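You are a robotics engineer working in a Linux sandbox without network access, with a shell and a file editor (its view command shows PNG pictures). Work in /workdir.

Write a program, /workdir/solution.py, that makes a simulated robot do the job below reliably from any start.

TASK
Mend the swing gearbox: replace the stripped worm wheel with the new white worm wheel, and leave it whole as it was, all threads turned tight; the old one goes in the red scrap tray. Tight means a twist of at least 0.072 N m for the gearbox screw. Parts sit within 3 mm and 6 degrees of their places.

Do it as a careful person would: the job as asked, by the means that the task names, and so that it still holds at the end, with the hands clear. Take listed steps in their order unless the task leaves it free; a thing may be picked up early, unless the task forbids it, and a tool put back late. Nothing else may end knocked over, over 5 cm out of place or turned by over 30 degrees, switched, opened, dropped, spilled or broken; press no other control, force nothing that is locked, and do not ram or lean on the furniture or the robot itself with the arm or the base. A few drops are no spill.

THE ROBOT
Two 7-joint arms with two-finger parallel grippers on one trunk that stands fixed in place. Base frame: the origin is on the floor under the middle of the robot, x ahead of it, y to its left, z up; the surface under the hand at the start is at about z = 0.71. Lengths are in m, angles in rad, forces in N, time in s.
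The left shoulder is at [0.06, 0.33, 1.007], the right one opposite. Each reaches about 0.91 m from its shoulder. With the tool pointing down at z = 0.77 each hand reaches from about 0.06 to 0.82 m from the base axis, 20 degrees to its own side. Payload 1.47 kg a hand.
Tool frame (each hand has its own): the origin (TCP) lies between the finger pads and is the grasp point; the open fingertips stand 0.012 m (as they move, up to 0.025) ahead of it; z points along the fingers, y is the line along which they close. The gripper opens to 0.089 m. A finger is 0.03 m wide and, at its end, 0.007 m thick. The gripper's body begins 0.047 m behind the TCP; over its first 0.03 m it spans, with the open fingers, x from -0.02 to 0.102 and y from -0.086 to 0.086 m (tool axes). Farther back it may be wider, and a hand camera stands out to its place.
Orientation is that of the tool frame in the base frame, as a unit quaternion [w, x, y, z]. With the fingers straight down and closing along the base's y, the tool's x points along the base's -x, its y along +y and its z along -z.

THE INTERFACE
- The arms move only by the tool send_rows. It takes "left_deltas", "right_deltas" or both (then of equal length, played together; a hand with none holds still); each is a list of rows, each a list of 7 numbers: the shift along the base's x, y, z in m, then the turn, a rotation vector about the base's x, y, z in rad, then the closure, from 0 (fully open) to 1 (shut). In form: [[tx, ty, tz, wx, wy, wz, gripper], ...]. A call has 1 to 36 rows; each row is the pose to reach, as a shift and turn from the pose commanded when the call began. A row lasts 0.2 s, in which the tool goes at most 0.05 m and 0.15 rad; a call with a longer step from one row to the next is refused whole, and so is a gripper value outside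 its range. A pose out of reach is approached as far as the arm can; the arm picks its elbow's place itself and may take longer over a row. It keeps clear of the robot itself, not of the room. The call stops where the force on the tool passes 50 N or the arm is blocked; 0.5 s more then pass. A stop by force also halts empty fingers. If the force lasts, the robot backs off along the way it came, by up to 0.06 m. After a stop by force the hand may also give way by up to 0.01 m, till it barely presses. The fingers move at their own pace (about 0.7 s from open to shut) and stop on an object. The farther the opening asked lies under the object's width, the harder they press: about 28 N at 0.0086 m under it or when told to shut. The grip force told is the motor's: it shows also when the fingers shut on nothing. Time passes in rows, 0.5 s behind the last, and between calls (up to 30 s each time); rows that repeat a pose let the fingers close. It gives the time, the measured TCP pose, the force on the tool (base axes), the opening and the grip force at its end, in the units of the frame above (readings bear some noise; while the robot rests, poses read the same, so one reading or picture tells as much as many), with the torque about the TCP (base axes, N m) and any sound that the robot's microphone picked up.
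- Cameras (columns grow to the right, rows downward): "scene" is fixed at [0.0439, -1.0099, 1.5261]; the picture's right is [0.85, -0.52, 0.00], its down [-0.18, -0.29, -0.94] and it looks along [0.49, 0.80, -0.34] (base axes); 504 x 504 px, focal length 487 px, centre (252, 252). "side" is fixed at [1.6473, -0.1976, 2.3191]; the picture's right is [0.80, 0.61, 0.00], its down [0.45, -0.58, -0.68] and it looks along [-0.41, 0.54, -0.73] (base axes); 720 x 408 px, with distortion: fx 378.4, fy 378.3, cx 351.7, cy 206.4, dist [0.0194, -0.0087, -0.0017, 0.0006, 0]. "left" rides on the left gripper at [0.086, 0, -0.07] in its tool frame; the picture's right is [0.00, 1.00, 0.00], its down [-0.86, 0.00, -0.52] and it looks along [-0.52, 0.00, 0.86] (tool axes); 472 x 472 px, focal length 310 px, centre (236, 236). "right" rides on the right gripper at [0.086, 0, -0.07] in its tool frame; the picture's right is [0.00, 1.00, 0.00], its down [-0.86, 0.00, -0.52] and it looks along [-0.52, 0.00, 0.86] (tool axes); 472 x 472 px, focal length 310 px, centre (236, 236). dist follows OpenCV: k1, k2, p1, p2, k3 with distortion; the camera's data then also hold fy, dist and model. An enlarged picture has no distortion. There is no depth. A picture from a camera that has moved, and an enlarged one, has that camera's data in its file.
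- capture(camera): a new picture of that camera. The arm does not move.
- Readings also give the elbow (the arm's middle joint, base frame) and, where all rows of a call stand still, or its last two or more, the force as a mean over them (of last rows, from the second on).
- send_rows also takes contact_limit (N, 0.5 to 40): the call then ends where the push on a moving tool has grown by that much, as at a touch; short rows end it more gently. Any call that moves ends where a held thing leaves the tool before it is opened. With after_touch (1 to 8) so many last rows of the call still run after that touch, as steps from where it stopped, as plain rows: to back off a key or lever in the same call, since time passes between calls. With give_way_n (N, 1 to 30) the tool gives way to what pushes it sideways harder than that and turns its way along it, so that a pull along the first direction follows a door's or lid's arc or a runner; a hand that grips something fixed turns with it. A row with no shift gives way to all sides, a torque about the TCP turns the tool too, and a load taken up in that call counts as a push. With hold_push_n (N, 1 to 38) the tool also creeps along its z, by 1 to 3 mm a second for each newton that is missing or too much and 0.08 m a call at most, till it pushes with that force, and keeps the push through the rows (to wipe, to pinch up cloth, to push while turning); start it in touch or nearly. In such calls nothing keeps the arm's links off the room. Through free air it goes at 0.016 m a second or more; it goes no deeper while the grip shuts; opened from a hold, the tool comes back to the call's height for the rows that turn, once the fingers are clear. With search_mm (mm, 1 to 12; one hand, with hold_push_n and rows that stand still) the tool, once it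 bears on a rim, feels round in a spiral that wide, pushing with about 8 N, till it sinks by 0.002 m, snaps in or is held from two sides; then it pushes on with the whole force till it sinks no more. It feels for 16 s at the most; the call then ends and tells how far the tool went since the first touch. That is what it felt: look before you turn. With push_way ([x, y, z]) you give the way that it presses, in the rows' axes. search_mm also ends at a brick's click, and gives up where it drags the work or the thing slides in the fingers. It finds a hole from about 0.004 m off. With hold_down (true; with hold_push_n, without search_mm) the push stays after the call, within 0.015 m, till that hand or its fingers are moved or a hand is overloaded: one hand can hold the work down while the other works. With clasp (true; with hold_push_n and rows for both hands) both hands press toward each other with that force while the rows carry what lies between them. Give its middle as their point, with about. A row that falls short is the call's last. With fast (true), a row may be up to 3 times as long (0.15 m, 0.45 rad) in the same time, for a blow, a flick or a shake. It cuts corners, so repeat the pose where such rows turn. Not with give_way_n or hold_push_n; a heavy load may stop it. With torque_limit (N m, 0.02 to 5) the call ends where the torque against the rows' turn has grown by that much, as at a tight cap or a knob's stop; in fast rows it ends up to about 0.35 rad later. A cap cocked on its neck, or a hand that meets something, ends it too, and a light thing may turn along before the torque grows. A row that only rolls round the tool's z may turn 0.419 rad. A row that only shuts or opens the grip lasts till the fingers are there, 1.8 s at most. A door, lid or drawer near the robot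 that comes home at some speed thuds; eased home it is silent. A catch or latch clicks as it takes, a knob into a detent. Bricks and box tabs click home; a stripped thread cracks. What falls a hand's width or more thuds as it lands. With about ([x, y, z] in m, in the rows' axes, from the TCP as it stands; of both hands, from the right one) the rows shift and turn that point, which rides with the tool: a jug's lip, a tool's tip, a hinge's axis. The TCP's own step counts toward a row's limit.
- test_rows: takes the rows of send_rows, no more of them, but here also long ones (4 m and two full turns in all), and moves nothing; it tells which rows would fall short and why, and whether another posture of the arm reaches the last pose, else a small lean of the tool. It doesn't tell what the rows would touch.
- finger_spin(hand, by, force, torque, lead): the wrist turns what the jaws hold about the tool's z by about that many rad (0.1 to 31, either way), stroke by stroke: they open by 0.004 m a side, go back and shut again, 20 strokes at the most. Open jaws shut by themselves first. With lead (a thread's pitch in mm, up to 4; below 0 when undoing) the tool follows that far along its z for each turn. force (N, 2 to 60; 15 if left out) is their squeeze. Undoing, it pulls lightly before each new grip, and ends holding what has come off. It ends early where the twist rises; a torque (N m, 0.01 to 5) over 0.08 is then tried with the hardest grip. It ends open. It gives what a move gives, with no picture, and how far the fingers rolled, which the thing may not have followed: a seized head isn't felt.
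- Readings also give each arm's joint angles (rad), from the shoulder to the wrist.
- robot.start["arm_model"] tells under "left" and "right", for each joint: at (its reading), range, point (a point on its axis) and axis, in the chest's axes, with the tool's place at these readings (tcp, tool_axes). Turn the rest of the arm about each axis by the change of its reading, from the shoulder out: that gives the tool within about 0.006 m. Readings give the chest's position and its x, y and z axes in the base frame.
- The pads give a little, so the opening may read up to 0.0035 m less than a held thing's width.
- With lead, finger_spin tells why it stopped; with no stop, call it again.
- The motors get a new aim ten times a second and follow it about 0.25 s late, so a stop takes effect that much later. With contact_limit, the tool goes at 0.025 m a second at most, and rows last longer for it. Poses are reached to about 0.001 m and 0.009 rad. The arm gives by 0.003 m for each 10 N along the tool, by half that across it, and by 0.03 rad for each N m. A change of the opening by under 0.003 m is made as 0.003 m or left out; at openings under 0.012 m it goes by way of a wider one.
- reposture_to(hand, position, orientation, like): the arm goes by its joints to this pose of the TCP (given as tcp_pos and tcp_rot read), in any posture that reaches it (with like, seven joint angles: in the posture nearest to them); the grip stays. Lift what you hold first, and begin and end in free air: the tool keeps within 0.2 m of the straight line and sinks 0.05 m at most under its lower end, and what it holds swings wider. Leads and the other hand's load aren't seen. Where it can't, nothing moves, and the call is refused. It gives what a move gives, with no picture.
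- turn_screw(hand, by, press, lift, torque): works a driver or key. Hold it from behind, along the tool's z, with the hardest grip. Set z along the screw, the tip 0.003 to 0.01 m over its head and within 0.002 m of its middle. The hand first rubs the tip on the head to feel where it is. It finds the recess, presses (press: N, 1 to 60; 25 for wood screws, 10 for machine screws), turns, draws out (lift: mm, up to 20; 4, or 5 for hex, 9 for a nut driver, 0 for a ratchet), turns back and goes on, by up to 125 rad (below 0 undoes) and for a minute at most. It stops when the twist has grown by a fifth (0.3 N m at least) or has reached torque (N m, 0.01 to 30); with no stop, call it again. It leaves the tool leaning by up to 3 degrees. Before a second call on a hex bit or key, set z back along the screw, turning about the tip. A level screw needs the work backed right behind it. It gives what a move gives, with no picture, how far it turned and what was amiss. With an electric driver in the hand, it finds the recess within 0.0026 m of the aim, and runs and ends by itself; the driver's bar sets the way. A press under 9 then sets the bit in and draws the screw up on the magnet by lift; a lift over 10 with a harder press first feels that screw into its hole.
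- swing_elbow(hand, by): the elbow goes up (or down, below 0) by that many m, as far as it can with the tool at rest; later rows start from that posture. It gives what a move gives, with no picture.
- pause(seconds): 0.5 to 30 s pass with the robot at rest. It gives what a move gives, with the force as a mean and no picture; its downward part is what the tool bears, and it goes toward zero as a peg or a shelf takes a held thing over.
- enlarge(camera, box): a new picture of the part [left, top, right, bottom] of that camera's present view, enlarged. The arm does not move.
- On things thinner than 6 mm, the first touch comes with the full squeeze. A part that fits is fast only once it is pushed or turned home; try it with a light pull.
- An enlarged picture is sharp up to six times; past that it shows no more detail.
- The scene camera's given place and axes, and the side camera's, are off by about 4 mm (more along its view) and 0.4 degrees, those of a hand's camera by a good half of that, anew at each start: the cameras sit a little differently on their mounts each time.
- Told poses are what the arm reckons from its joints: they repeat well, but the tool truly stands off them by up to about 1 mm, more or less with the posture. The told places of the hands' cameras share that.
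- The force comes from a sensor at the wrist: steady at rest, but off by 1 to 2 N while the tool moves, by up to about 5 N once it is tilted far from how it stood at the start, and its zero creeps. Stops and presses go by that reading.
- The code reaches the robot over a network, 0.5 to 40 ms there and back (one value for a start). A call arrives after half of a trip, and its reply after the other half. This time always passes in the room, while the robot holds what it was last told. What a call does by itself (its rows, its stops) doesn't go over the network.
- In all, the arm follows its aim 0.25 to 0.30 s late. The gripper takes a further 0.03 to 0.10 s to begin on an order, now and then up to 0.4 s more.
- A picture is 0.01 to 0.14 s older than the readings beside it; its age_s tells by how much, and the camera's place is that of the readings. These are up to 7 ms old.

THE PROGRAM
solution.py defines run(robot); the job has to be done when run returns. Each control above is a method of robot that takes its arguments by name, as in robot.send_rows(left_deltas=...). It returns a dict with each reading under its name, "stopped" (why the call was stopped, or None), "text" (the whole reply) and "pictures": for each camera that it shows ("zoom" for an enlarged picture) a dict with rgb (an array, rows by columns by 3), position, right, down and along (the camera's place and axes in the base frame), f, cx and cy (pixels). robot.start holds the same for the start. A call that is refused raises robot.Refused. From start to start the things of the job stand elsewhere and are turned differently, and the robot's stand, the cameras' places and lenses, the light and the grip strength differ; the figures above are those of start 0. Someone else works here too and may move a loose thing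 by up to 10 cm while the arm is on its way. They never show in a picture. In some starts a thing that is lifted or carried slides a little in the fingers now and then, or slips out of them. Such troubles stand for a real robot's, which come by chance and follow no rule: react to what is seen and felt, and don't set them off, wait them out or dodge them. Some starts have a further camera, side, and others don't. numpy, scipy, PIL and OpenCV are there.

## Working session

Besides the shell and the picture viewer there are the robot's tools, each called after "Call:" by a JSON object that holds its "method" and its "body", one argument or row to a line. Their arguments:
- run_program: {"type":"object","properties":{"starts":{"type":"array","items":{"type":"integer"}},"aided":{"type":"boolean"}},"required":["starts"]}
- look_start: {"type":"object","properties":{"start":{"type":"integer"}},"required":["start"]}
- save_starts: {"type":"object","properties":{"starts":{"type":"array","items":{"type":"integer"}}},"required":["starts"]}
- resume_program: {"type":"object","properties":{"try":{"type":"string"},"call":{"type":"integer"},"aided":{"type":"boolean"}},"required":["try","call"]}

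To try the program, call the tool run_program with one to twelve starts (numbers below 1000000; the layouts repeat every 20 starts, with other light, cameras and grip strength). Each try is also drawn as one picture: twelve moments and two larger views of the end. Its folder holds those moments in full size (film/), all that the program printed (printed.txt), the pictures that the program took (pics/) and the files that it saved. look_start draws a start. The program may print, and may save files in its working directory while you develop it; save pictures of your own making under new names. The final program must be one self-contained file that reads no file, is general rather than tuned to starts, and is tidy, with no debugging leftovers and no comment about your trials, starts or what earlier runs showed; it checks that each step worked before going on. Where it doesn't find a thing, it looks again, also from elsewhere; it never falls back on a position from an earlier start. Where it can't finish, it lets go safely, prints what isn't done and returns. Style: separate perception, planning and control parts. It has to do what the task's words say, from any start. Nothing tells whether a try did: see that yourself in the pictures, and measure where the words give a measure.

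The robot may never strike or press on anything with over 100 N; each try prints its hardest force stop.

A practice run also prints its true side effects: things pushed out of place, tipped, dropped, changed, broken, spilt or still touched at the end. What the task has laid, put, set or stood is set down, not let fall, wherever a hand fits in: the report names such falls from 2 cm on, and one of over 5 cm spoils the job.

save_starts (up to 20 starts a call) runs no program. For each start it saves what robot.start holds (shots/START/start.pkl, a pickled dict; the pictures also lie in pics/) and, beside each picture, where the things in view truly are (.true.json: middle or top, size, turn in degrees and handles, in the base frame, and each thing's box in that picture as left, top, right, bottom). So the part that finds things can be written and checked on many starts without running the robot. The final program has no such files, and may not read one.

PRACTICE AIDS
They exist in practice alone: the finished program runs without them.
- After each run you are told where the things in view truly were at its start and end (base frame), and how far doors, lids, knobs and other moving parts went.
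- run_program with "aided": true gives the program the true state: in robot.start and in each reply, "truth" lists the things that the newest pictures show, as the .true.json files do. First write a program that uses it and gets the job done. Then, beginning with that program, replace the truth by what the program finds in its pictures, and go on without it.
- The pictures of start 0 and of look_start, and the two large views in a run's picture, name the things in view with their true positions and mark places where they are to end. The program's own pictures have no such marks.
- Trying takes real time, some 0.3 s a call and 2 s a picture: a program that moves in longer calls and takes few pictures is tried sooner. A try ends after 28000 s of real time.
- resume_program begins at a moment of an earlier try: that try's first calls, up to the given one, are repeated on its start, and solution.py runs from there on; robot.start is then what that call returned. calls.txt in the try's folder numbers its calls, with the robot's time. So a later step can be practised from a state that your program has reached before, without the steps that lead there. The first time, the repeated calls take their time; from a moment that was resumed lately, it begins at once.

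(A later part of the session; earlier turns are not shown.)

```bash
cd /workdir && cat src/b_sight.py
```

```text
# ---------------------------------------------------------------------------------------------
# Perception
# ---------------------------------------------------------------------------------------------

class Camera:
    """What is learnt about one camera: its colour gains, and its mounting error in its own axes."""

    def __init__(self, picture):
        pixels = picture["rgb"].reshape(-1, 3).astype(float)
        pixels = pixels[(pixels[:, 1] > 35) & (pixels.max(axis=1) < 245)]
        grey = np.median(pixels / pixels[:, 1:2], axis=0) * np.median(pixels[:, 1])
        self.gains = np.float32(0.35 / grey)
        self.mount = np.zeros(6)
        self.focal, self.middle = picture["f"], picture["cx"]

    def box_around(self, point, radius):
        """The square of the picture that shows a ball around a point given in the tool's axes."""
        seen = CAMERA_AXES @ (point - CAMERA_PLACE)
        half = int(np.clip(self.focal * radius / seen[2], 40, self.middle))
        column, row = np.clip(self.middle + self.focal * seen[:2] / seen[2], half, 2 * self.middle - half)
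        return [int(column) - half, int(row) - half, int(column) + half, int(row) + half]

    def view(self, picture):
        return View(picture, self.gains, self.mount)

    def calibrate(self, sightings):
        """Fit the mounting error to (view, pattern) pairs of the seated screws; tells whether they agree."""
        def misfit(guess):
            mount, true_places = guess[:6], screw_places(guess[6:8], guess[8])
            errors = [mount[:3] / [0.002, 0.002, 0.0045], mount[3:] / 0.004]
            for view, pattern in sightings:
                mended = View(view.picture, self.gains, mount)
                for seen, true in zip(pattern.places[pattern.visible], true_places[pattern.visible]):
                    errors.append((mended.ground(view.pixel(at(seen, HEAD_TOP)), HEAD_TOP) - true) / 0.0003)
            return np.concatenate(errors)

        first = sightings[0][1]
        fit = least_squares(misfit, [*self.mount, *first.centre, first.axis], x_scale=0.001)
        if fit.cost < 30:
            self.mount = fit.x[:6]
        return fit.cost < 30


class View:
    """A picture together with the place and the axes of the camera that took it."""

    def __init__(self, picture, gains, mount):
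        told = np.array([picture["right"], picture["down"], picture["along"]]).T
        self.picture = picture
        self.image = picture["rgb"].astype(np.float32) * gains
        self.eye = np.array(picture["position"]) + told @ mount[:3]
        self.axes = told @ turn(mount[3:])
        self.focal = picture["f"]
        self.middle = np.array([picture["cx"], picture["cy"]]) - 0.5

    def pixel(self, points):
        seen = (points - self.eye) @ self.axes
        return self.middle + self.focal * seen[..., :2] / np.maximum(seen[..., 2:], 1e-6)

    def ray(self, pixel):
        return self.axes @ np.append((np.asarray(pixel) - self.middle) / self.focal, 1)

    def ground(self, pixel, z):
        ray = self.ray(pixel)
        return (self.eye + ray * (z - self.eye[2]) / ray[2])[:2]

    def grain(self, point):
        """The size of one pixel at a point."""
        return length(point - self.eye) / self.focal

    def from_above(self, grid, z):
        """The picture laid on a level plane, and which cells of the grid it covers."""
        levels = np.full((grid.count, grid.count), z)
        pixels = self.pixel(np.dstack([grid.places, levels])).astype(np.float32)
        image = cv2.remap(self.image, pixels, None, cv2.INTER_LINEAR, borderMode=cv2.BORDER_REPLICATE)
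        return image, ((pixels >= 0) & (pixels <= np.array(self.image.shape[1::-1]) - 1)).all(axis=2)


class Grid:
    """A square of cells around a centre; rows run along x and columns along y."""

    def __init__(self, centre, half, step):
        self.centre, self.step = np.asarray(centre)[:2], step
        self.count = 2 * int(half / step) + 1
        self.corner = self.centre - step * (self.count // 2)
        self.places = self.corner + step * np.moveaxis(np.indices((self.count, self.count)), 0, -1)

    def cell(self, xy):
        cell = np.rint((xy - self.corner) / self.step).astype(int).clip(0, self.count - 1)
        return cell[..., 0], cell[..., 1]

    def distances(self, xy):
        return np.linalg.norm(self.places - xy, axis=2)

    def peak(self, scores, near, within):
        """The best place within a distance of a point, and its score."""
        allowed = np.where(self.distances(near) <= within, scores, -np.inf)
        cell = np.unravel_index(np.argmax(allowed), allowed.shape)
        return self.places[cell], float(allowed[cell])


def blur(image, sigma):
    return cv2.GaussianBlur(np.float32(image), (0, 0), sigma)


def correlate(field, kernel):
    """The real part of the correlation of a complex field with a complex kernel."""
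    return sum(cv2.filter2D(np.float32(take(field)), -1, np.float32(take(kernel)),
                            borderType=cv2.BORDER_CONSTANT) for take in (np.real, np.imag))


def colour_mask(image, colour):
    """Which pixels of a balanced image have a colour."""
    red, green, blue = np.moveaxis(blur(image, 1), -1, 0)
    warmth = (red - blue) / (red + blue + 0.03)
    redness = (red - green) / (red + green + 0.03)
    return {
        "white": (np.abs(warmth) < 0.18) & (green > 0.48),
        "grey": np.abs(warmth) < 0.14,
        "yellow": (warmth > 0.14) & (redness < 0.6 * warmth),
        "red": (redness > 0.25) & (redness > 0.8 * warmth),
        "blue": warmth < -0.17,
    }[colour]


def rim_scores(view, grid, rims, top):
    """For each cell, how well the picture's edges follow the rims of a thing that stands there.

    Edges count by their direction and by their strength against what is around them, so that a
    clear outline scores above 1 in any light.
    """
    away = bearing(grid.centre - view.eye[:2])
    total = 0
    for rim in rims:
        image, covered = view.from_above(grid, top - rim.drop)
        along_x, along_y = np.gradient(blur(image, 1.2), axis=(0, 1))
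        slope = (along_x + 1j * along_y) * covered[..., None]
        energy = np.mean(np.abs(slope) ** 2, axis=2)
        contrast = blur(energy, 2.5) + 3 * np.median(energy[covered] if covered.any() else 0) + 2e-6
        cells = rim.radius / grid.step
        rows, columns = np.mgrid[-int(cells) - 3:int(cells) + 4, -int(cells) - 3:int(cells) + 4]
        angle = np.arctan2(columns, rows)
        ring = np.exp(-(np.hypot(rows, columns) - cells) ** 2) * (rim.arc * np.cos(angle - away) >= 0)
        ring /= ring.sum()
        if rim.shade == EITHER:
            total += correlate(np.mean(slope ** 2, axis=2) / contrast, ring * np.exp(2j * angle))
        else:
            field = np.mean(slope * np.abs(slope), axis=2) / contrast
            total += correlate(field, -rim.shade * ring * np.exp(1j * angle))
    return total / len(rims)


def find_part(view, part, near, within, count=1, by_colour=True):
    """The likeliest places of an upright part's top around a point, as (place, score) pairs."""
    grid = Grid(near, within + part.width / 2 + 0.003, max(0.8 * view.grain(near), 0.00018))
    scores = rim_scores(view, grid, part.rims, near[2])
    if by_colour:
        tinted = colour_mask(view.from_above(grid, near[2])[0], part.colour)
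        scores = scores * np.minimum(1, 1.6 * blur(tinted, part.width / 4 / grid.step))
    found = []
    for _ in range(count):
        xy, score = grid.peak(scores, near[:2], within)
        found.append((at(xy, near[2]), score))
        scores = np.where(grid.distances(xy) < part.width, 0, scores)
    return found


def crossing(sightings):
    """The point nearest to the lines of sight, given as (view, a point on the line) pairs."""
    across = [np.eye(3) - np.outer(point - view.eye, point - view.eye) / length(point - view.eye) ** 2
              for view, point in sightings]
    return np.linalg.solve(sum(across), sum(a @ view.eye for a, (view, _) in zip(across, sightings)))


def screw_places(centre, axis):
    return centre + SCREW_PATTERN @ np.array([unit(axis), unit(axis + np.pi / 2)])


@dataclass
class Pattern:
    """The three screws or screw holes as seen; axis points from the spindle to the motor."""
    centre: np.ndarray
    axis: float
    places: np.ndarray
    scores: np.ndarray

    @property
    def visible(self):
        return self.scores > 0.6

    @property
    def count(self):
        return int(np.sum(self.visible))

    @property
    def holes(self):
        return screw_places(self.centre, self.axis)

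    @property
    def upright(self):
        """Which of the screws show their whole head right over their hole."""
        return (self.scores > 0.9) & (np.linalg.norm(self.places - self.holes, axis=1) < 0.0008)


def find_pattern(view, rims, near, within, axis=None, lifts=(0, 0, 0)):
    """The pattern of screws or holes around a point, turned about like axis if that is given.

    lifts tells for each screw how much higher than the point its head stands.
    """
    grid = Grid(near, within + 0.052, max(0.8 * view.grain(near), 0.00025))
    play = 0.0008 + grid.step
    levels = {lift: rim_scores(view, grid, rims, near[2] + lift) for lift in set(lifts)}
    scores = [levels[lift] for lift in lifts]
    window = np.ones((2 * int(play / grid.step) + 1,) * 2)
    spread = np.array([cv2.dilate(np.sqrt(level.clip(0, 1)), window) for level in scores])
    centres = Grid(near, within, play).places.reshape(-1, 1, 2)
    swing = min(0.7, within / 0.04)
    angles = np.arange(-np.pi, np.pi, 0.02) if axis is None else axis + np.arange(-swing, swing, 0.02)
    fits = np.array([spread[(range(3), *grid.cell(screw_places(centres, angle)))].sum(axis=1) for angle in angles])
    best_angle, best_centre = np.unravel_index(np.argmax(fits), fits.shape)
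    guesses = screw_places(centres[best_centre], angles[best_angle])
    places, marks = map(np.array, zip(*(grid.peak(level, guess, 2 * play) for level, guess in zip(scores, guesses))))
    weights = 2000 * marks.clip(0.05, 1)[:, None] ** 2
    pose = least_squares(lambda p: ((screw_places(p[:2], p[2]) - places) * weights).ravel(),
                         [*centres[best_centre, 0], angles[best_angle]], loss="soft_l1").x
    return Pattern(pose[:2], pose[2], places, marks)


def find_head(view, near, within):
    """The place of the top of a screw's head around a point, and its score."""
    grid = Grid(near, within + 0.008, 0.00025)
    xy, score = grid.peak(rim_scores(view, grid, HEAD_RIMS, near[2]), near[:2], within)
    return at(xy, near[2]), score


def find_edge(view, centre, distance, facing):
    """The direction in which a level straight edge, a distance from a centre, truly faces, or None."""
    along, across = np.meshgrid(np.arange(-0.02, 0.02, 0.0005), np.arange(-0.003, 0.003, 0.0001))
    middle = centre + at(distance * unit(facing), 0)
    angles, steps = facing + np.arange(-0.15, 0.15, 0.002), []
    for angle in angles:
        band = middle + across[..., None] * at(unit(angle), 0) + along[..., None] * at(unit(angle + np.pi / 2), 0)
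        profile = cv2.remap(view.image, np.float32(view.pixel(band)), None, cv2.INTER_LINEAR).mean(axis=(1, 2))
        steps.append(np.sum(np.diff(profile) ** 2))
    return angles[np.argmax(steps)] if max(steps) > 2 * np.median(steps) else None


def patches(view, grid, z, colour, smallest, largest):
    """The places (n by 2) of each patch of a colour whose area lies between two bounds."""
    image, covered = view.from_above(grid, z)
    mask = np.uint8(colour_mask(image, colour) & covered)
    count, labels = cv2.connectedComponents(cv2.morphologyEx(mask, cv2.MORPH_CLOSE, np.ones((7, 7))))
    areas = np.bincount(labels.ravel()) * grid.step ** 2
    return [grid.places[labels == k] for k in range(1, count) if smallest < areas[k] < largest]


def find_tray(view, near, within):
    """The middle of the red tray, or None."""
    for patch in patches(view, Grid(near, within + 0.08, 0.0015), TABLE + 0.02, "red", 0.007, 0.02):
        middle, sides, _ = cv2.minAreaRect(np.float32(patch))
        if 0.095 < min(sides) and max(sides) < 0.135:
            return np.array(middle)
    return None


@dataclass
class Driver:
    """The screwdriver as it lies: the end of its handle, and the direction to its tip."""
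    butt: np.ndarray
    direction: float


def find_driver(view, near, within):
    """The screwdriver, known by the two blue ends of its handle, or None."""
    blue = patches(view, Grid(near, within + 0.1, 0.0007), DRIVER_AXIS + 0.004, "blue", 1.5e-4, 1e-3)
    for neck in blue:
        for cap in blue:
            span = neck.mean(axis=0) - cap.mean(axis=0)
            if not 0.068 < length(span) < 0.092:
                continue
            axes = np.array([unit(bearing(span)), unit(bearing(span) + np.pi / 2)])
            (neck_low, neck_high), (cap_low, cap_high) = (
                np.percentile(patch @ axes.T, [1, 99], axis=0) for patch in (neck, cap))
            if neck_high[0] - neck_low[0] > cap_high[0] - cap_low[0]:
                butt = np.array([cap_low[0], (cap_low[1] + cap_high[1]) / 2]) @ axes
                return Driver(butt, bearing((neck_low + neck_high) / 2 @ axes - butt))
    return None


def find_tip(view, near):
    """The pixel of the driver's tip, or None: where its shaft, rising from the picture's foot, ends."""
    half = round(SHAFT_RADIUS / view.grain(near))
    downward, across = np.abs(np.gradient(np.log(blur(view.image.mean(axis=2), 1.5) + 0.03)))
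    sides = np.sqrt(np.roll(across, half, axis=1) * np.roll(across, -half, axis=1))
    stretch = cv2.blur(sides, (1, 2 * half + 1))
    ending = np.roll(stretch, -half, axis=0) - np.roll(stretch, half, axis=0)
    scores = np.sqrt(ending.clip(0) * cv2.blur(downward, (2 * half - 1, 1)))
    rows, columns = np.indices(scores.shape)
    expected = view.pixel(near)
    scores[np.hypot(columns - expected[0], rows - expected[1]) > 4 * half] = 0
    row, column = np.unravel_index(np.argmax(scores), scores.shape)
    return np.array([column, row]) if scores[row, column] > 0.012 else None


def clutter(view, grid):
    """For each cell, 1 where the bench shows colour or edges, 0 where it is bare, between if unseen."""
    image, covered = view.from_above(grid, TABLE)
    edges = np.hypot(*np.gradient(np.log(blur(image.mean(axis=2), 0.7) + 0.05))) > 0.08
    return np.where(covered, edges | ~colour_mask(image, "grey"), 0.15)
```

```bash
cd /workdir && cat src/c_plan.py src/d_control.py
```

```text
# ---------------------------------------------------------------------------------------------
# Planning
# ---------------------------------------------------------------------------------------------

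ROLL_RANGE = 2.45
HALF_STROKE = 2.25
STROKE_RISE = PITCH * HALF_STROKE / np.pi
SCREWS_FREE = 0.012
HOVER = 0.08
CRUISE = TABLE + 0.2
LOOKOUT = TABLE + 0.32
RESTS = {"left": np.array([0.33, 0.45, 1.0]), "right": np.array([0.33, -0.42, 1.0])}
WORK_AREAS = {"left": np.array([0.55, 0.15]), "right": np.array([0.52, -0.17])}


def azimuth(side, xy):
    return bearing(np.asarray(xy)[:2] - SHOULDERS[side])


def stretch(side, xy):
    return np.linalg.norm(np.asarray(xy)[..., :2] - SHOULDERS[side], axis=-1)


def reach(z):
    """How far from its shoulder a hand that points down gets at a height."""
    return np.sqrt(0.715 ** 2 - (z - 0.746) ** 2)


def nearest_heading(side, xy, wish):
    """The heading nearest to a wish that the wrist can take at a place."""
    return azimuth(side, xy) + np.clip(wrap(wish - azimuth(side, xy)), -ROLL_RANGE, ROLL_RANGE)


def within_reach(side, xy, z):
    """The place nearest to xy that the hand can take at a height."""
    distance = np.clip(stretch(side, xy), 0.28, reach(z) - 0.005)
    return at(SHOULDERS[side] + distance * unit(azimuth(side, xy)), z)


def lookouts(side, near):
    """High poses from which to search around a place, the most promising first."""
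    ahead = azimuth(side, near)
    for shift, wish in (([0, 0], np.pi), ([0, 0], ahead + 1.3), ([0, 0], ahead - 1.3),
                        ([0, 0.15], np.pi), ([0, -0.15], np.pi), ([-0.12, 0], ahead)):
        place = within_reach(side, near + shift + 0.04 * unit(wish), LOOKOUT)
        yield place, nearest_heading(side, place, wish)


def surroundings(xy, distance):
    """A place, and then six places around it."""
    return [xy] + [xy + distance * unit(k * np.pi / 3) for k in range(6)]


def square_heading(gearbox, wish):
    """The heading nearest to a wish that is square to the cover's edges."""
    return wish + wrap(4 * (gearbox.axis - wish)) / 4


def work_heading(gearbox):
    """A square heading with the camera on the side away from the shoulder."""
    return square_heading(gearbox, azimuth("right", gearbox.centre) + 0.75)


def inspection_place(centre, heading):
    """Where the hand stands for its camera to look almost straight down on the gearbox."""
    return within_reach("right", centre - 0.048 * unit(heading), CRUISE + 0.005)


def board_axes(driver):
    """The directions along the driver as it lies on its board, and across to the board's back."""
    aside = unit(driver.direction + np.pi / 2)
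    return np.array([unit(driver.direction), aside * np.sign(aside[0])])


def parking_spot(grid, clutter_map, gearbox, driver, taken, room, sides):
    """A bare spot of the bench in front of the work, near the gearbox and in reach of the sides.

    taken lists (place, room) for the spots given out before.
    """
    def motor_distance(places):
        offset = places - gearbox.centre
        along = np.clip(offset @ unit(gearbox.axis), 0, 0.11)
        return np.linalg.norm(offset - along[..., None] * unit(gearbox.axis), axis=-1)

    def board_distance(places):
        offset = (places - driver.butt) @ board_axes(driver).T - [0.105, 0.048]
        return np.linalg.norm((np.abs(offset) - [0.115, 0.08]).clip(0), axis=-1)

    size = 2 * int((room + 0.025) / grid.step) + 1
    cost = grid.distances(gearbox.centre) + 2 * cv2.blur(np.float32(clutter_map), (size, size))
    ahead = grid.places[..., 0] - driver.butt[0]
    allowed = (ahead > -0.22) & (ahead < 0.04) & (grid.places[..., 0] > 0.22)
    allowed &= (motor_distance(grid.places) > 0.135) & (board_distance(grid.places) > room + 0.015)
    allowed &= motor_distance(grid.places + 0.1 * unit(work_heading(gearbox))) > 0.07
    for side in sides:
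        forward, distance = grid.places[..., 0] - SHOULDERS[side][0], stretch(side, grid.places)
        allowed &= (distance > 0.3) & (distance < 0.66) & (forward > 0.45 * distance)
    for place, other_room in taken:
        allowed &= grid.distances(place) > room + other_room + 0.035
    if not allowed.any():
        raise Unfinished("there is no room on the bench to put the parts down")
    return grid.places[allowed][np.argmin(cost[allowed])]


@dataclass
class HoldDown:
    """A way for the left hand to press on the cover from one side, with its fingers shut."""
    side: float
    heading: float
    lean: np.ndarray
    press: np.ndarray

    def backed_off(self, outward, upward):
        return self.press + at(outward * unit(self.side), upward)


def hold_downs(gearbox):
    """Ways to hold the gearbox down that pass by the motor's body, the handiest first."""
    for offset in np.radians([35, 50, 25, 70, 90, -55, -70, 110, -90]):
        side = gearbox.axis % (2 * np.pi) + offset
        lean = lean_towards(side, np.radians(60))
        for roll in (np.pi / 2, -np.pi / 2):
            heading = nearest_heading("left", gearbox.centre, side + roll)
            fingertip = at(gearbox.centre + 0.028 * unit(side), HOUSING_TOP + PLATE + 0.006)
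            if abs(wrap(heading - side - roll)) < 0.2:
                yield HoldDown(side, heading, lean, fingertip - FINGERTIP * tool_axes(heading, lean)[:, 2])


def driver_pose(tip_goal, tip, heading):
    """The place and the lean that bring the driver's tip (tool axes) to a goal, upright if in reach."""
    short = stretch("right", tip_goal) - (reach(tip_goal[2] + tip[2]) - 0.003)
    lean = lean_towards(azimuth("right", tip_goal) + np.pi, max(0, short) / 0.43)
    return tip_goal - tool_axes(heading, lean) @ tip, lean


def cradle_pose(driver):
    """The place and the heading at which the right hand grips the lying driver by its handle."""
    place = at(driver.butt + 0.022 * unit(driver.direction), DRIVER_AXIS + 0.013)
    return place, nearest_heading("right", place, driver.direction)


def board_spot(driver):
    """A bare place on the board, behind the driver's cradle."""
    return driver.butt + [0.1, 0.035] @ board_axes(driver)


def handover_place(driver):
    """Where the driver's neck is while it passes from hand to hand: well within the bench's edges."""
    return at(driver.butt + [-0.02, 0.08], TABLE + 0.29)


def crosswise_pose(neck):
    """The place and the lean at which the right hand holds the driver upright by its side."""
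    lean = np.array([np.pi / 2 - DRIVER_SLOPE, 0, 0])
    return neck + 0.068 * UP + turn(lean) @ (0.0125 * UP), lean


# ---------------------------------------------------------------------------------------------
# Control
# ---------------------------------------------------------------------------------------------

class Arm:
    """One arm with its gripper and camera.

    The pose that it is meant to have is a place (aim), a heading, a lean and the fingers' gap.
    Rows count from the pose that the robot holds as commanded; origin is the reckoning of that.
    """

    def __init__(self, robot, side):
        self.robot, self.side = robot, side
        self.camera = Camera(robot.start["pictures"][side])
        self.read(robot.start)
        self.gap = min(self.opening + 0.0005, FULL_GAP)
        self.heading = self.unloaded = 0.0
        self.sync()

    def read(self, reply):
        self.reply = reply
        w, x, y, z = reply[self.side + "_tcp_rot"]
        self.place = np.array(reply[self.side + "_tcp_pos"])
        self.axes = Rotation.from_quat([x, y, z, w]).as_matrix()
        self.force = np.array(reply.get(self.side + "_mean force", reply[self.side + "_ft_force"]))
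        self.twist = reply[self.side + "_torque"][2]
        self.opening = reply[self.side + "_opening"]
        self.roll = reply[self.side + "_joint angles"][6]

    def measured(self):
        """The place, heading and lean as read; the wrist's roll tells which way round it stands."""
        pivot = np.cross(-UP, self.axes[:, 2])
        lean = pivot / max(length(pivot), 1e-9) * np.arctan2(length(pivot), -self.axes[2, 2])
        near = self.heading
        if length(lean) < 0.3:
            near = azimuth(self.side, self.place) + (self.roll if self.side == "left" else -self.roll)
        return self.place, near + wrap(bearing((turn(-lean) @ self.axes)[:, 0]) - near), lean

    def sync(self):
        self.aim, self.heading, self.lean = self.origin = self.measured()

    def pose(self, place=None, heading=None, lean=None, gap=None):
        """A pose that is like the present one wherever nothing else is given."""
        return (self.aim if place is None else np.array(place, float),
                self.heading if heading is None else heading,
                self.lean if lean is None else np.array(lean, float),
                self.gap if gap is None else gap)

    def interpolate(self, route, step):
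        """Cut a route into poses that lie one row apart."""
        last, poses = self.origin, []
        for place, heading, lean, gap in route:
            shift, roll, tilt = length(place - last[0]), abs(heading - last[1]), length(lean - last[2])
            only_rolls = shift < 0.003 and tilt < 0.01 and length(lean) < 0.01
            count = int(np.ceil(max(1, shift / step, (tilt + roll) / (0.41 if only_rolls else 0.14))))
            for k in range(1, count + 1):
                poses.append((*(a + (b - a) * k / count for a, b in zip(last, (place, heading, lean))), gap))
            last = (place, heading, lean)
        return poses

    def rows(self, poses):
        """Poses as the robot takes them, with each turn continuing the one before."""
        start, spin, rows = tool_axes(*self.origin[1:]), np.zeros(3), []
        for place, heading, lean, gap in poses:
            short = Rotation.from_matrix(tool_axes(heading, lean) @ start.T).as_rotvec()
            long = short * (1 - 2 * np.pi / max(length(short), 1e-9))
            spin = short if length(short - spin) < length(long - spin) else long
            closure = np.clip(1 - gap / FULL_GAP, 0, 1)
            rows.append([float(value) for value in (*(place - self.origin[0]), *spin, closure)])
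        return {self.side + "_deltas": rows}

    def can_follow(self, route):
        return "short" not in self.robot.test_rows(**self.rows(route))["text"]

    def follow(self, route, step=0.04, steady=False, **options):
        """Go along a route; returns why the robot stopped early, if it did.

        Unless steady is set, the hand's readings in free air correct the reckoning.
        """
        poses = self.interpolate(route, step)
        for first in range(0, len(poses), 36):
            batch = poses[first:first + 36]
            self.read(self.robot.send_rows(**self.rows(batch), **options))
            self.aim, self.heading, self.lean, self.gap = batch[-1]
            stopped = self.reply["stopped"]
            if stopped:
                self.sync()
                if "left the tool" in stopped:
                    raise Slipped(f"what the {self.side} hand held has slipped from it")
                if not options:
                    raise Unfinished(f"the {self.side} arm {stopped}")
                return stopped
            if "out of reach" in self.reply["text"]:
                self.sync()
                if length(self.aim - batch[-1][0]) > 0.004:
                    raise Unfinished(f"the {self.side} arm does not reach {batch[-1][0].round(3)}")
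            else:
                loaded = steady or length(self.force) > 3.5
                trust = 0 if loaded else 0.3 if length(self.place - self.aim) < 0.002 else 1
                self.origin = tuple(a + trust * (b - a) for a, b in zip(batch[-1], self.measured()))
        return None

    def move(self, place=None, heading=None, lean=None, gap=None, dwell=0, step=0.04, **options):
        return self.follow([self.pose(place, heading, lean, gap)] * (1 + dwell), step, **options)

    def rise(self, z, step=0.04):
        self.move(at(self.aim, max(z, self.aim[2])), step=step)

    def stay(self, count, **options):
        """Send rows that stand still."""
        self.read(self.robot.send_rows(**self.rows([(*self.origin, self.gap)] * count), **options))
        if self.reply["stopped"] or options:
            self.sync()

    def grip(self, gap):
        self.gap = gap
        self.stay(3)

    def touch(self, goal, force):
        """Go straight toward a goal, the last centimetre slowly, till the hand is pushed back.

        Tells whether it was.
        """
        start, heading, lean, _ = self.pose()
        distance = length(goal - start)
        way = (goal - start) / distance
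        route = [self.pose(goal - short * way) for short in 0.0015 * np.arange(7, -1, -1) if short < distance]
        stopped = self.follow(route, contact_limit=force)
        if stopped and "on the row's line" in stopped:
            self.origin = (start + way * ((self.place - start) @ way), heading, lean)
            self.aim, self.heading, self.lean = self.origin
        return bool(stopped)

    def draw_up(self, distance, force, step):
        """Pull upward step by step; tells whether the hand rose that far before it took that force."""
        start = self.place[2]
        for _ in range(30):
            self.move(self.aim + step * UP, steady=True)
            if self.place[2] > start + distance or self.pull > force:
                break
        return self.place[2] > start + distance

    @property
    def pull(self):
        """How hard the hand is drawn down, as against its last stop in free air."""
        return self.unloaded - self.force[2]

    def travel(self, place, heading, height=CRUISE, gap=None):
        """Go up to a height, across, and down to a pose with the fingers pointing down."""
        upright = np.zeros(3)
        start, over = at(self.aim, max(height, self.aim[2])), at(place, max(height, place[2]))
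        route = [self.pose(start, lean=upright)]
        meanwhile = 0.14 * length(over - start) / 0.04
        partway = heading - np.clip(heading - self.heading, -meanwhile, meanwhile)
        if abs(partway - self.heading) > 0.3:
            route.append(self.pose(start, partway, upright, gap))
        route += [self.pose(over, heading, upright, gap), self.pose(place, heading, upright, gap)]
        self.follow(route)
        self.unloaded = self.force[2]

    def rest(self):
        """Go out of the way and take up the plain posture, with the wrist in the middle of its range."""
        place = RESTS[self.side]
        heading = azimuth(self.side, place)
        self.rise(CRUISE)
        self.move(place, np.clip(self.heading, heading - 1.5, heading + 1.5), np.zeros(3))
        x, y, z, w = Rotation.from_matrix(tool_axes(heading)).as_quat()
        plain = [-heading if self.side == "left" else heading, 0, 0, 2, 0, 1.3, 0]
        self.read(self.robot.reposture_to(hand=self.side, position=place.tolist(),
                                          orientation=[w, x, y, z], like=plain))
        self.sync()

    def holds(self, width):
        return self.gap == 0 and abs(self.opening - width) < 0.0025

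    def turn_screw(self, **options):
        self.read(self.robot.turn_screw(hand=self.side, **options))
        self.sync()
        return self.reply["stopped"] or ""

    def look(self, point=None, radius=None):
        """A view from the hand's camera, enlarged around a point if one is given."""
        if point is None:
            return self.camera.view(self.robot.capture(camera=self.side)["pictures"][self.side])
        box = self.camera.box_around((point - self.place) @ self.axes, radius)
        return self.camera.view(self.robot.enlarge(camera=self.side, box=box)["pictures"]["zoom"])
```

```bash
cd /workdir && cat src/e_job.py
```

```text
# ---------------------------------------------------------------------------------------------
# Keeping track of the things on the bench
# ---------------------------------------------------------------------------------------------

@dataclass
class Standing:
    """A loose part: its top, the heading to grip it with, and whether its height is made sure of."""
    top: np.ndarray
    heading: float
    gauged: bool = False


class Scout:
    """Takes the hands' cameras round the bench and keeps what they have shown.

    A part that is not among the loose ones sits on the spindle; lifts tells how far each screw
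    stands over its seat.
    """

    def __init__(self, left, right):
        self.left, self.right = left, right
        self.gearbox = self.driver = self.bench = None
        self.lifts = [0.0, 0.0, 0.0]
        self.loose = {}
        self.spots = {}
        self.blocked = []

    def search(self, arm, name, near, recognise):
        """Look around a place from one lookout after the other till recognise(view) finds a thing."""
        for place, heading in lookouts(arm.side, near[:2]):
            arm.travel(place, heading)
            found = recognise(arm.look())
            if found is not None:
                return found
        raise Missing(f"the {name} is not to be seen")

    def search_gearbox(self, near):
        def recognise(view):
            for top, _ in find_part(view, KNOB, at(near, KNOB.seat + KNOB.height), 0.3, count=4):
                close = self.right.look(at(top, HEAD_TOP), 0.075)
                top, score = find_part(close, KNOB, top, 0.008)[0]
                if score > 0.6 and find_pattern(close, HEAD_RIMS, at(top, HEAD_TOP), 0.006).count >= 2:
                    return top[:2]
            return None

        centre = self.search(self.right, "gearbox", near, recognise)
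        for side in (1.2, 0.5, -0.5, -1.2):
            seen = self.sight_gearbox(centre, None, 0.012, azimuth("right", centre) + side)[1]
            if seen.count == 3:
                return seen
        raise Missing("the gearbox's three screws are not to be seen")

    def search_part(self, arm, part, near):
        others = [standing.top for other, standing in self.loose.items() if other is not part]

        def recognise(view):
            seen = [find_part(arm.look(top, 0.04), part, top, 0.008)[0]
                    for top, _ in find_part(view, part, near, 0.22, count=3)
                    if all(length(top[:2] - other[:2]) > 0.02 for other in others)]
            top, score = max(seen, key=lambda sighting: sighting[1], default=(None, 0))
            return top if score > 0.8 else None

        return self.search(arm, part.name, near, recognise)

    def search_driver(self, near):
        return self.search(self.right, "screwdriver", near, lambda view: find_driver(view, near, 0.3))

    def search_tray(self, near):
        return self.search(self.left, "tray", near, lambda view: find_tray(view, near, 0.3))

    def survey(self):
        """Find what the job needs, calibrate the right camera, and choose where to put parts down."""
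        arm = self.right
        self.gearbox = self.search_gearbox(WORK_AREAS["right"])
        heading = square_heading(self.gearbox, azimuth("right", self.gearbox.centre) + np.pi / 2)
        if not arm.camera.calibrate([self.inspect(heading), self.inspect(heading - np.pi)]):
            raise Unfinished("two views of the gearbox do not agree")

        self.driver = self.search_driver(WORK_AREAS["right"])
        on_board = at(board_spot(self.driver), BOARD_TOP + NEW_WHEEL.height)
        self.loose[NEW_WHEEL] = Standing(self.search_part(arm, NEW_WHEEL, on_board), np.pi)

        front = np.array([self.driver.butt[0] - 0.1, self.gearbox.centre[1]])
        place = within_reach("right", front - [0.04, 0], LOOKOUT)
        arm.travel(place, nearest_heading("right", place, np.pi), gap=0)
        grid = Grid(front, 0.3, 0.003)
        self.bench = grid, clutter(arm.look(), grid)

        self.inspect()
        for part in (OLD_WHEEL, COVER, COLLAR, KNOB):
            self.choose_spot(part)
        self.spots[NEW_WHEEL] = self.spots[OLD_WHEEL]

    def choose_spot(self, part):
        def room(thing):
            return 0.055 if thing is COVER else 0.02

        taken = [(spot, room(other)) for other, spot in self.spots.items() if other is not part]
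        taken += [(spot, 0.04) for spot in self.blocked]
        sides = ("left", "right") if part is OLD_WHEEL else ("right",)
        self.spots[part] = parking_spot(*self.bench, self.gearbox, self.driver, taken, room(part), sides)

    def sight_gearbox(self, near, axis, within, heading):
        """Look straight down on a place for the gearbox's screws or, if it is open, for their holes."""
        arm = self.right
        rims, z, lifts = (HOLE_RIMS, HOUSING_TOP, (0, 0, 0)) if COVER in self.loose else (HEAD_RIMS, HEAD_TOP, self.lifts)
        arm.travel(inspection_place(near, heading), heading)
        view = arm.look(at(near, z), within + 0.05)
        return view, find_pattern(view, rims, at(near, z), within, axis, lifts)

    def inspect(self, heading=None):
        """Take the gearbox's place anew, looking round for it if it is gone; returns view and pattern."""
        known = self.gearbox
        heading = work_heading(known) if heading is None else heading
        view, seen = self.sight_gearbox(known.centre, known.axis, 0.012, heading)
        for guess in surroundings(known.centre, 0.08) if seen.count < 2 else ():
            seen = self.sight_gearbox(guess, known.axis, 0.05, heading)[1]
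            if seen.count == 3:
                view, seen = self.sight_gearbox(seen.centre, seen.axis, 0.012, heading)
                break
        if seen.count < 2:
            raise Unfinished("the gearbox is not to be seen")
        self.gearbox = seen
        return view, seen

    def hover(self, arm, part, top, aside=0.0):
        """Look at a part from above its top or from beside that; returns view, top and score."""
        heading = nearest_heading(arm.side, top, self.loose[part].heading)
        across = unit(heading + np.pi / 2)
        place = at(top[:2] - aside * across * np.sign(across @ unit(azimuth(arm.side, top))), top[2] + HOVER)
        arm.travel(place, heading, CRUISE if length(top[:2] - arm.aim[:2]) > 0.07 else 0, part.open_gap)
        view = arm.look(top, 0.035)
        return (view, *find_part(view, part, top, 0.018)[0])

    def locate(self, arm, part):
        """Take the place of a loose part anew, and leave the hand hovering over it."""
        known = self.loose[part]
        for _ in range(5):
            view, top, score = self.hover(arm, part, known.top)
            if score > 0.8 and known.gauged and length(top - known.top) < 0.009:
                known.top = top
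                return known
            if score > 0.8:
                side_view, side_top, score = self.hover(arm, part, top, aside=0.06)
                top = crossing([(view, top), (side_view, side_top)])
            known.gauged = score > 0.8 and -0.005 < top[2] - part.height - TABLE < 0.03
            known.top = top if known.gauged else self.search_part(arm, part, known.top)
        raise Missing(f"the {part.name} is not to be seen from close by")

    def locate_driver(self):
        """Take the lying driver's place anew, and leave the right hand hovering over its handle."""
        for _ in range(4):
            known = self.driver
            place, heading = cradle_pose(known)
            self.right.travel(place + 0.13 * UP, heading, gap=0.052)
            seen = find_driver(self.right.look(), known.butt, 0.15)
            self.driver = seen or self.search_driver(known.butt)
            if seen and length(seen.butt - known.butt) < 0.01:
                return seen
        raise Missing("the screwdriver is not to be seen from close by")


# ---------------------------------------------------------------------------------------------
# Handling the parts
# ---------------------------------------------------------------------------------------------

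class Fitter:
    """Takes parts off the spindle, stands them on the bench, and puts them on the spindle.

    fits tells for each part the hand's heading, from the gearbox's axis, with which it goes on.
    """

    def __init__(self, scout):
        self.scout, self.left, self.right = scout, scout.left, scout.right
        self.fits = {}
        self.carried = None

    def grasp(self, arm, part, top, heading):
        """From above a part, go down around it and grip it."""
        grasp = top + (FINGERTIP - part.depth) * UP
        arm.move(top + (FINGERTIP + 0.012) * UP, heading, np.zeros(3), part.open_gap)
        if arm.touch(grasp, 4) and arm.place[2] > grasp[2] + 0.003:
            raise Unfinished(f"the fingers met something beside the {part.name}")
        arm.grip(0)
        if not arm.holds(part.width):
            arm.grip(part.open_gap)
            raise Missing(f"the fingers did not find the {part.name}")

    def grasp_on_spindle(self, part, heading):
        arm, gearbox = self.right, self.scout.gearbox
        top = at(gearbox.centre, part.seat + part.height)
        arm.travel(at(top, SPINDLE_TOP + FINGERTIP + 0.035), heading, gap=part.open_gap)
        self.grasp(arm, part, top, heading)
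        self.fits[part] = arm.measured()[1] - gearbox.axis

    def check_hold(self, part):
        """Make sure that a part is in the right hand and has not slid in it."""
        arm = self.right
        top = arm.place + (FINGERTIP - part.depth) * arm.axes[:, 2]
        seen, score = find_part(arm.look(top, 0.025), part, top, 0.008, by_colour=False)[0]
        if not arm.holds(part.width):
            raise Slipped(f"the {part.name} is not in the hand")
        if score > 0.7 and length(seen - top) > 0.0025:
            raise Unfinished(f"the {part.name} has slid in the fingers")

    def pull_knob(self):
        """Pull the knob loose with the right hand while the left one holds the gearbox down."""
        left, right = self.left, self.right
        for hold in hold_downs(self.scout.gearbox):
            route = [left.pose(hold.backed_off(*distances), hold.heading, hold.lean, 0)
                     for distances in ((0.1, 0.17), (0.03, 0.03), (0, 0.01))]
            halfway = left.pose((left.aim + route[0][0]) / 2, (left.heading + hold.heading) / 2, hold.lean / 2, 0)
            if left.can_follow([halfway, *route, left.pose(hold.backed_off(0, -0.008), hold.heading, hold.lean)]):
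                break
        else:
            raise Unfinished("the left hand cannot get to the gearbox to hold it down")
        self.grasp_on_spindle(KNOB, nearest_heading("right", hold.press, hold.side + np.pi))
        try:
            left.follow(route)
            if not left.touch(hold.backed_off(0, -0.01), 5):
                raise Unfinished("the left hand does not bear on the gearbox")
            left.stay(7, hold_push_n=24, push_way=[0, 0, -1], hold_down=True)
            seated = right.aim
            if not right.draw_up(0.005, 36, 0.002):
                right.move(seated)
                raise Unfinished("the knob does not come off")
        except Unfinished:
            right.grip(KNOB.open_gap)
            raise
        finally:
            left.follow(route[::-1])
            left.rest()

    def lift_off(self, part):
        """Draw the part in the right hand up off the spindle; one that is held back is left on it."""
        arm, start = self.right, self.right.aim
        if arm.touch(start + 0.012 * UP, 15) or arm.pull > 2.5:
            arm.move(start, step=0.002)
            arm.grip(part.open_gap)
            raise Unfinished(f"the {part.name} does not come off")
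        arm.rise(part.clear, step=0.012)
        if not arm.holds(part.width):
            raise Slipped(f"the {part.name} has slipped from the hand")
        self.scout.loose[part] = Standing(at(arm.aim, TABLE + part.height), arm.heading)
        self.carried = arm, part

    def take_off(self, part):
        self.scout.inspect()
        if part is KNOB:
            self.pull_knob()
        else:
            self.grasp_on_spindle(part, work_heading(self.scout.gearbox))
        self.lift_off(part)

    def pick_up(self, arm, part):
        standing = self.scout.locate(arm, part)
        if part is COVER:
            self.check_cover(standing)
        self.grasp(arm, part, standing.top, nearest_heading(arm.side, standing.top, standing.heading))
        if part in self.fits:
            self.fits[part] += wrap(arm.measured()[1] - standing.heading)
        self.carried = arm, part
        arm.rise(arm.aim[2] + 0.025, step=0.01)

    def check_cover(self, standing):
        """See by its screws whether the cover has been turned where it stands."""
        heads = standing.top + (SCREW_LENGTH - COVER.height) * UP
        seen = find_pattern(self.right.look(heads, 0.06), HEAD_RIMS, heads, 0.004)
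        turned = wrap(seen.axis + self.fits[COVER] - standing.heading)
        if seen.count == 3 and abs(turned) > 0.04:
            standing.heading += turned

    def fetch(self, arm, part):
        """Get a part into the hand; if it is not where it was thought, it is next sought elsewhere."""
        scout = self.scout
        if self.carried == (arm, part):
            return
        if part in scout.loose:
            self.pick_up(arm, part)
            return
        try:
            self.take_off(part)
        except Missing:
            scout.loose[part] = Standing(at(scout.gearbox.centre, TABLE + part.height), arm.heading)
            raise

    def set_down(self, xy, floor):
        """Stand the carried part on the bench or in the tray, and see that it stands there."""
        arm, part = self.carried
        z = floor + part.hang
        arm.travel(at(xy, z + 0.045), nearest_heading(arm.side, xy, arm.heading), part.clear)
        if arm.touch(at(xy, z - 0.005), 3) and arm.place[2] > z + 0.012:
            self.scout.blocked.append(xy)
            self.scout.choose_spot(part)
            raise Unfinished(f"something is in the way of the {part.name}")
        standing = self.scout.loose[part] = Standing(at(xy, floor + part.height), arm.measured()[1])
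        arm.grip(part.open_gap)
        self.carried = None
        arm.rise(standing.top[2] + HOVER)
        top, score = find_part(arm.look(standing.top, 0.035), part, standing.top, 0.014)[0]
        if score < 0.8:
            raise Unfinished(f"the {part.name} does not stand where it was put")
        standing.top, standing.gauged = top, True

    def park(self):
        """Stand the carried part, if there is one, on its spot of the bench."""
        if self.carried:
            arm, part = self.carried
            if arm.holds(part.width):
                self.set_down(self.scout.spots[part], TABLE)
            else:
                self.scout.loose[part] = Standing(at(arm.aim, TABLE + part.height), arm.heading)
                self.carried = None

    def slide_down(self, part, push, short=0.0):
< truncated lines 317-389 >
....centre, gearbox.axis, 0.003, work_heading(gearbox))[1].upright.all():
                return
            self.grasp_on_spindle(COVER, work_heading(gearbox))
            arm.rise(arm.aim[2] + SCREWS_FREE, step=0.002)
            self.seat(COVER)
            self.release(COVER)
        raise Unfinished("the cover's screws do not stand upright in their holes")

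    def mount_knob(self):
        """Press the knob home, and try it with a light pull."""
        arm = self.right
        self.fetch(arm, KNOB)
        self.put_on(KNOB, push=36)
        for _ in range(3):
            seated = arm.aim
            fast = not arm.draw_up(0.003, 2.5, 0.0007)
            arm.move(seated, steady=True)
            if fast:
                self.release(KNOB)
                return
            arm.stay(11, hold_push_n=38)
        self.release(KNOB)
        raise Unfinished("the knob does not snap home")

    def scrap(self, part):
        """Bring a loose part to the tray with the left hand."""
        self.right.rest()
        tray = self.scout.search_tray(WORK_AREAS["left"])
        self.scout.loose[part].heading = np.pi
        self.fetch(self.left, part)
        self.set_down(self.scout.search_tray(tray), TRAY_FLOOR)
        if length(self.scout.search_tray(tray) - self.scout.loose[part].top[:2]) > 0.035:
            raise Unfinished(f"the {part.name} is not in the tray")
        self.left.rest()


# ---------------------------------------------------------------------------------------------
# Working the screws
# ---------------------------------------------------------------------------------------------

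SCREW_GAP = 0.019
TIGHT_TWIST = 0.18


class Screwdriver:
    """Brings the driver into the right hand, works it, and lays it back in its cradle.

    The right hand can pick it up only by the side, but has to work it from behind: the left hand
    holds it by its neck while the right one changes between the two grips.
    """

    def __init__(self, scout):
        self.scout, self.left, self.right = scout, scout.left, scout.right
        self.cradle = self.neck = None
        self.from_behind = False

    def pick_up(self):
        right = self.right
        driver = self.scout.locate_driver()
        self.cradle = self.cradle or driver
        self.neck = handover_place(self.cradle)
        grasp, heading = cradle_pose(driver)
        right.move(grasp + 0.04 * UP, heading)
        right.touch(grasp, 4)
        right.grip(0)
        if not right.holds(HANDLE_WIDTH):
            right.grip(0.052)
            raise Missing("the fingers did not find the screwdriver")
        self.from_behind = False
        right.rise(grasp[2] + 0.04, step=0.01)

    def hand_to_left(self):
        left, right = self.left, self.right
        if self.from_behind:
            right.travel(self.neck + 0.06 * UP, -np.pi / 2, SPINDLE_TOP + 0.012 + DRIVER_REACH)
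        else:
            place, lean = crosswise_pose(self.neck)
            right.travel(self.neck + [0.02, -0.19, -0.05], -np.pi / 2)
            right.follow([right.pose(place - [0, 0.05, 0], lean=lean), right.pose(place, lean=lean)])
        left.travel(self.neck + [0, 0.26, 0.02], np.pi / 2, gap=0.06)
        left.move(self.neck + [0, 0.16, 0], lean=[-np.pi / 2, 0, 0])
        left.look()
        left.move(self.neck + [0, 0.06, 0])
        left.touch(self.neck + [0, 0.008, 0], 4)
        left.grip(0)
        if not left.holds(NECK_WIDTH):
            self.withdraw_left()
            raise Missing("the left hand has missed the screwdriver")
        right.grip(0.055)

    def withdraw_left(self):
        self.left.grip(0.06)
        self.left.move(self.neck + [0, 0.16, 0])
        self.left.look()
        self.left.rest()

    def take_from_left(self, from_behind):
        right = self.right
        place, lean = (self.neck + 0.06 * UP, np.zeros(3)) if from_behind else crosswise_pose(self.neck)
        right.move(place, lean=lean, dwell=2)
        right.grip(0)
        if not right.holds(HANDLE_WIDTH):
            right.grip(0.055)
            raise Missing("the right hand has missed the screwdriver")
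        self.from_behind = from_behind
        self.withdraw_left()

    def lay_down(self):
        right = self.right
        if length(right.lean) > 1:
            right.follow([right.pose(right.aim - [0, 0.05, 0]),
                          right.pose(self.neck + [0.02, -0.19, -0.05], lean=np.zeros(3))])
        grasp, heading = cradle_pose(self.cradle)
        right.travel(grasp + 0.035 * UP, heading)
        right.look()
        right.touch(grasp - 0.005 * UP, 3)
        right.grip(0.052)
        right.rise(CRUISE)
        self.scout.driver = self.cradle

    def fetch(self):
        if not self.left.holds(NECK_WIDTH) and not self.right.holds(HANDLE_WIDTH):
            self.pick_up()
        if self.right.holds(HANDLE_WIDTH) and not self.from_behind:
            self.hand_to_left()
        if not self.right.holds(HANDLE_WIDTH):
            self.take_from_left(from_behind=True)

    def put_down(self):
        """Lay the driver in its cradle if a hand holds it."""
        if self.right.holds(HANDLE_WIDTH) and self.from_behind:
            self.hand_to_left()
        if self.left.holds(NECK_WIDTH):
            self.take_from_left(from_behind=False)
        if self.right.holds(HANDLE_WIDTH):
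            self.lay_down()

    def put_back(self):
        """Lay the driver in its cradle, and see that it lies there."""
        for _ in range(2):
            self.put_down()
            seen = self.scout.locate_driver()
            if length(seen.butt - self.cradle.butt) < 0.02 and abs(wrap(seen.direction - self.cradle.direction)) < 0.2:
                return
            self.pick_up()
        raise Unfinished("the screwdriver does not lie in its cradle")

    def measure_tip(self, heading):
        """The driver's tip in the tool's axes: its length by touch, the rest by sight."""
        arm, board = self.right, board_spot(self.cradle)
        arm.travel(at(board, BOARD_TOP + DRIVER_REACH + 0.03), heading, SPINDLE_TOP + 0.012 + DRIVER_REACH)
        if not arm.touch(at(board, BOARD_TOP + DRIVER_REACH - 0.006), 2) and not arm.touch(arm.aim - 0.01 * UP, 2):
            raise Unfinished("the screwdriver's tip is not to be felt")
        ahead = arm.place[2] - BOARD_TOP + 0.0005
        for aside in (0.02, -0.02):
            arm.move(at(board + aside * unit(heading), BOARD_TOP + ahead + 0.06), dwell=1)
            near = arm.place + ahead * arm.axes[:, 2]
            view = arm.look(near, 0.02)
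            pixel = find_tip(view, near)
            if pixel is not None:
                eye, ray = (view.eye - arm.place) @ arm.axes, view.ray(pixel) @ arm.axes
                return eye + ray * (ahead - eye[2]) / ray[2]
        raise Unfinished("the screwdriver's tip is not to be seen")

    def aim_at(self, screw):
        """Bring the driver's tip just over a screw's head; returns the tip in the tool's axes."""
        arm = self.right
        head = at(self.scout.gearbox.holes[screw], HEAD_TOP + self.scout.lifts[screw])
        heading = azimuth("right", head) + 1.4
        tip = self.measure_tip(heading)

        def bring_tip(goal, dwell=0):
            place, lean = driver_pose(goal, tip, heading)
            arm.move(place, heading, lean, dwell=dwell)

        bring_tip(at(arm.place + arm.axes @ tip, SPINDLE_TOP + 0.012))
        bring_tip(at(head, SPINDLE_TOP + 0.012))
        bring_tip(head + 0.03 * UP, dwell=1)
        head, score = find_head(arm.look(head, 0.02), head, 0.006)
        if score < 0.6:
            raise Unfinished("a screw's head is not to be seen")
        for _ in range(5):
            bring_tip(head + 0.006 * UP)
            if length((arm.place + arm.axes @ tip - head)[:2]) < 0.0008:
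                break
        arm.look(head, 0.02)
        return tip

    def loosen(self, screw):
        self.aim_at(screw)
        self.right.turn_screw(by=-4, press=10, lift=4)
        self.right.rise(self.right.aim[2] + 0.02, step=0.01)

    def tighten(self, screw):
        """Drive a screw home and turn on till the wrist feels it tight; tells whether it did."""
        arm, tight = self.right, False
        tip = self.aim_at(screw)
        if "twist" in arm.turn_screw(by=60, press=10, lift=4, torque=0.12):
            slack = arm.twist
            arm.stay(5, hold_push_n=10)
            while arm.roll < 2.85 and arm.twist - slack < TIGHT_TWIST:
                arm.move(heading=arm.heading - 0.1, dwell=1, steady=True)
            tight = arm.twist - slack >= TIGHT_TWIST and (arm.place + arm.axes @ tip)[2] < HEAD_TOP
            self.scout.lifts[screw] = 0.0
            arm.move(heading=arm.heading + 0.05, steady=True)
        arm.rise(arm.aim[2] + 0.02, step=0.01)
        return tight


class Screws:
    """The cover's three screws: the fingers spin them, the driver makes them tight."""

    def __init__(self, scout, driver):
        self.scout, self.right, self.driver = scout, scout.right, driver
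        self.slack = [0, 1, 2]

    def spin(self, screw, way, strokes):
        """Turn a screw by its head, up (way 1) or down (-1), and feel how high it then stands."""
        arm = self.right
        xy = self.scout.inspect()[1].holes[screw]
        first, last = (azimuth("right", xy) + end * way * HALF_STROKE for end in (-1, 1))
        over = at(xy, HEAD_TOP + FINGERTIP + 0.014)
        arm.travel(over, first, SPINDLE_TOP + FINGERTIP + 0.015, SCREW_GAP)
        arm.touch(at(xy, HOUSING_TOP + PLATE + FINGERTIP - 0.003), 3)
        plate = arm.place[2]
        if abs(plate - FINGERTIP - PLATE - HOUSING_TOP) > 0.0025:
            raise Unfinished("the fingers do not get down around a screw's head")
        low = at(xy, plate + 0.0006)
        start, end = (low, low + STROKE_RISE * UP)[::way]
        arm.move(start, steady=True)
        try:
            for _ in range(strokes):
                arm.follow([arm.pose(gap=SCREW_GAP), arm.pose(start, first, gap=SCREW_GAP),
                            arm.pose(start, first, gap=0), arm.pose(end, last, gap=0)], steady=True)
                if arm.opening < 0.004:
                    break
        except Slipped:
            pass
        finally:
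            arm.grip(SCREW_GAP)
        arm.move(over)
        arm.grip(0)
        arm.touch(at(xy, plate + self.scout.lifts[screw] * (way > 0)), 2)
        self.scout.lifts[screw] = float(np.clip(arm.place[2] - plate - 0.003, 0, THREAD))
        arm.rest()

    def undo(self):
        """Turn each screw out of its thread; the driver starts those that the fingers cannot."""
        lifts = self.scout.lifts
        for screw in range(3):
            for _ in range(4):
                before = lifts[screw]
                self.spin(screw, 1, max(3, int((THREAD - before) / STROKE_RISE) + 2))
                if lifts[screw] > THREAD - 0.0008:
                    break
                if lifts[screw] < before + 0.0005:
                    self.driver.fetch()
                    self.driver.loosen(screw)
                    self.driver.put_back()
            else:
                raise Unfinished("a screw does not come loose")

    def run_down(self):
        """Start each screw in its thread and spin it most of the way home."""
        lifts = self.scout.lifts
        for screw in range(3):
            for _ in range(4):
                if lifts[screw] > THREAD / 2:
                    self.spin(screw, -1, int(lifts[screw] / STROKE_RISE) - 1)
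            if lifts[screw] > THREAD / 2:
                raise Unfinished("a screw does not take its thread")

    def tighten(self):
        self.scout.inspect()
        self.driver.fetch()
        while self.slack:
            if not any(self.driver.tighten(self.slack[0]) for _ in range(3)):
                raise Unfinished("a screw could not be turned tight")
            del self.slack[0]


# ---------------------------------------------------------------------------------------------
# The job
# ---------------------------------------------------------------------------------------------

ATTEMPTS = 4


class Job:
    """The steps of the repair in their order; each can be begun again after the hands let go."""

    def __init__(self, robot):
        self.troubles = (Unfinished, robot.Refused)
        self.left, self.right = Arm(robot, "left"), Arm(robot, "right")
        self.scout = Scout(self.left, self.right)
        self.fitter = Fitter(self.scout)
        self.driver = Screwdriver(self.scout)
        self.screws = Screws(self.scout, self.driver)

    def steps(self):
        fitter = self.fitter
        return [
            ("find the gearbox, the new wheel and the screwdriver", self.survey),
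            ("pull off the knob", lambda: fitter.remove(KNOB)),
            ("unscrew the cover and lift it off", self.open_cover),
            ("take out the collar", lambda: fitter.remove(COLLAR)),
            ("take out the stripped wheel", lambda: fitter.remove(OLD_WHEEL)),
            ("put the stripped wheel in the tray", lambda: fitter.scrap(OLD_WHEEL)),
            ("stand the new wheel level on the bench", lambda: fitter.remove(NEW_WHEEL)),
            ("put in the new wheel", lambda: fitter.mount(NEW_WHEEL)),
            ("put in the collar", lambda: fitter.mount(COLLAR)),
            ("put on the cover", fitter.mount_cover),
            ("run the screws down", self.screws.run_down),
            ("turn the screws tight", self.screws.tighten),
            ("put the screwdriver back", self.driver.put_back),
            ("press on the knob", fitter.mount_knob),
        ]

    def survey(self):
        self.left.rest()
        self.right.rest()
        self.scout.survey()

    def open_cover(self):
        if COVER not in self.scout.loose:
            self.screws.undo()
        self.fitter.remove(COVER)

    def tried(self, action):
        """Do an action; tells whether it worked, and prints why if it did not."""
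        try:
            action()
        except self.troubles as trouble:
            print(f"Trouble: {trouble}.")
            return False
        return True

    def let_go(self):
        """Put down whatever the hands hold, and bring them clear of the work."""
        for arm in (self.left, self.right):
            arm.stay(3)
        for action in (self.fitter.park, self.driver.put_down, self.left.rest, self.right.rest):
            any(self.tried(action) for _ in range(2))

    def attempt(self, step):
        for _ in range(ATTEMPTS):
            if self.tried(step):
                return True
            self.let_go()
        return False

    def run(self, steps):
        for done, (_, step) in enumerate(steps):
            if not self.attempt(step):
                print("Not done: " + "; ".join(name for name, _ in steps[done:]) + ".")
                return
        self.tried(self.right.rest)
        print("The gearbox is mended.")


def run(robot):
    job = Job(robot)
    job.run(job.steps())
```

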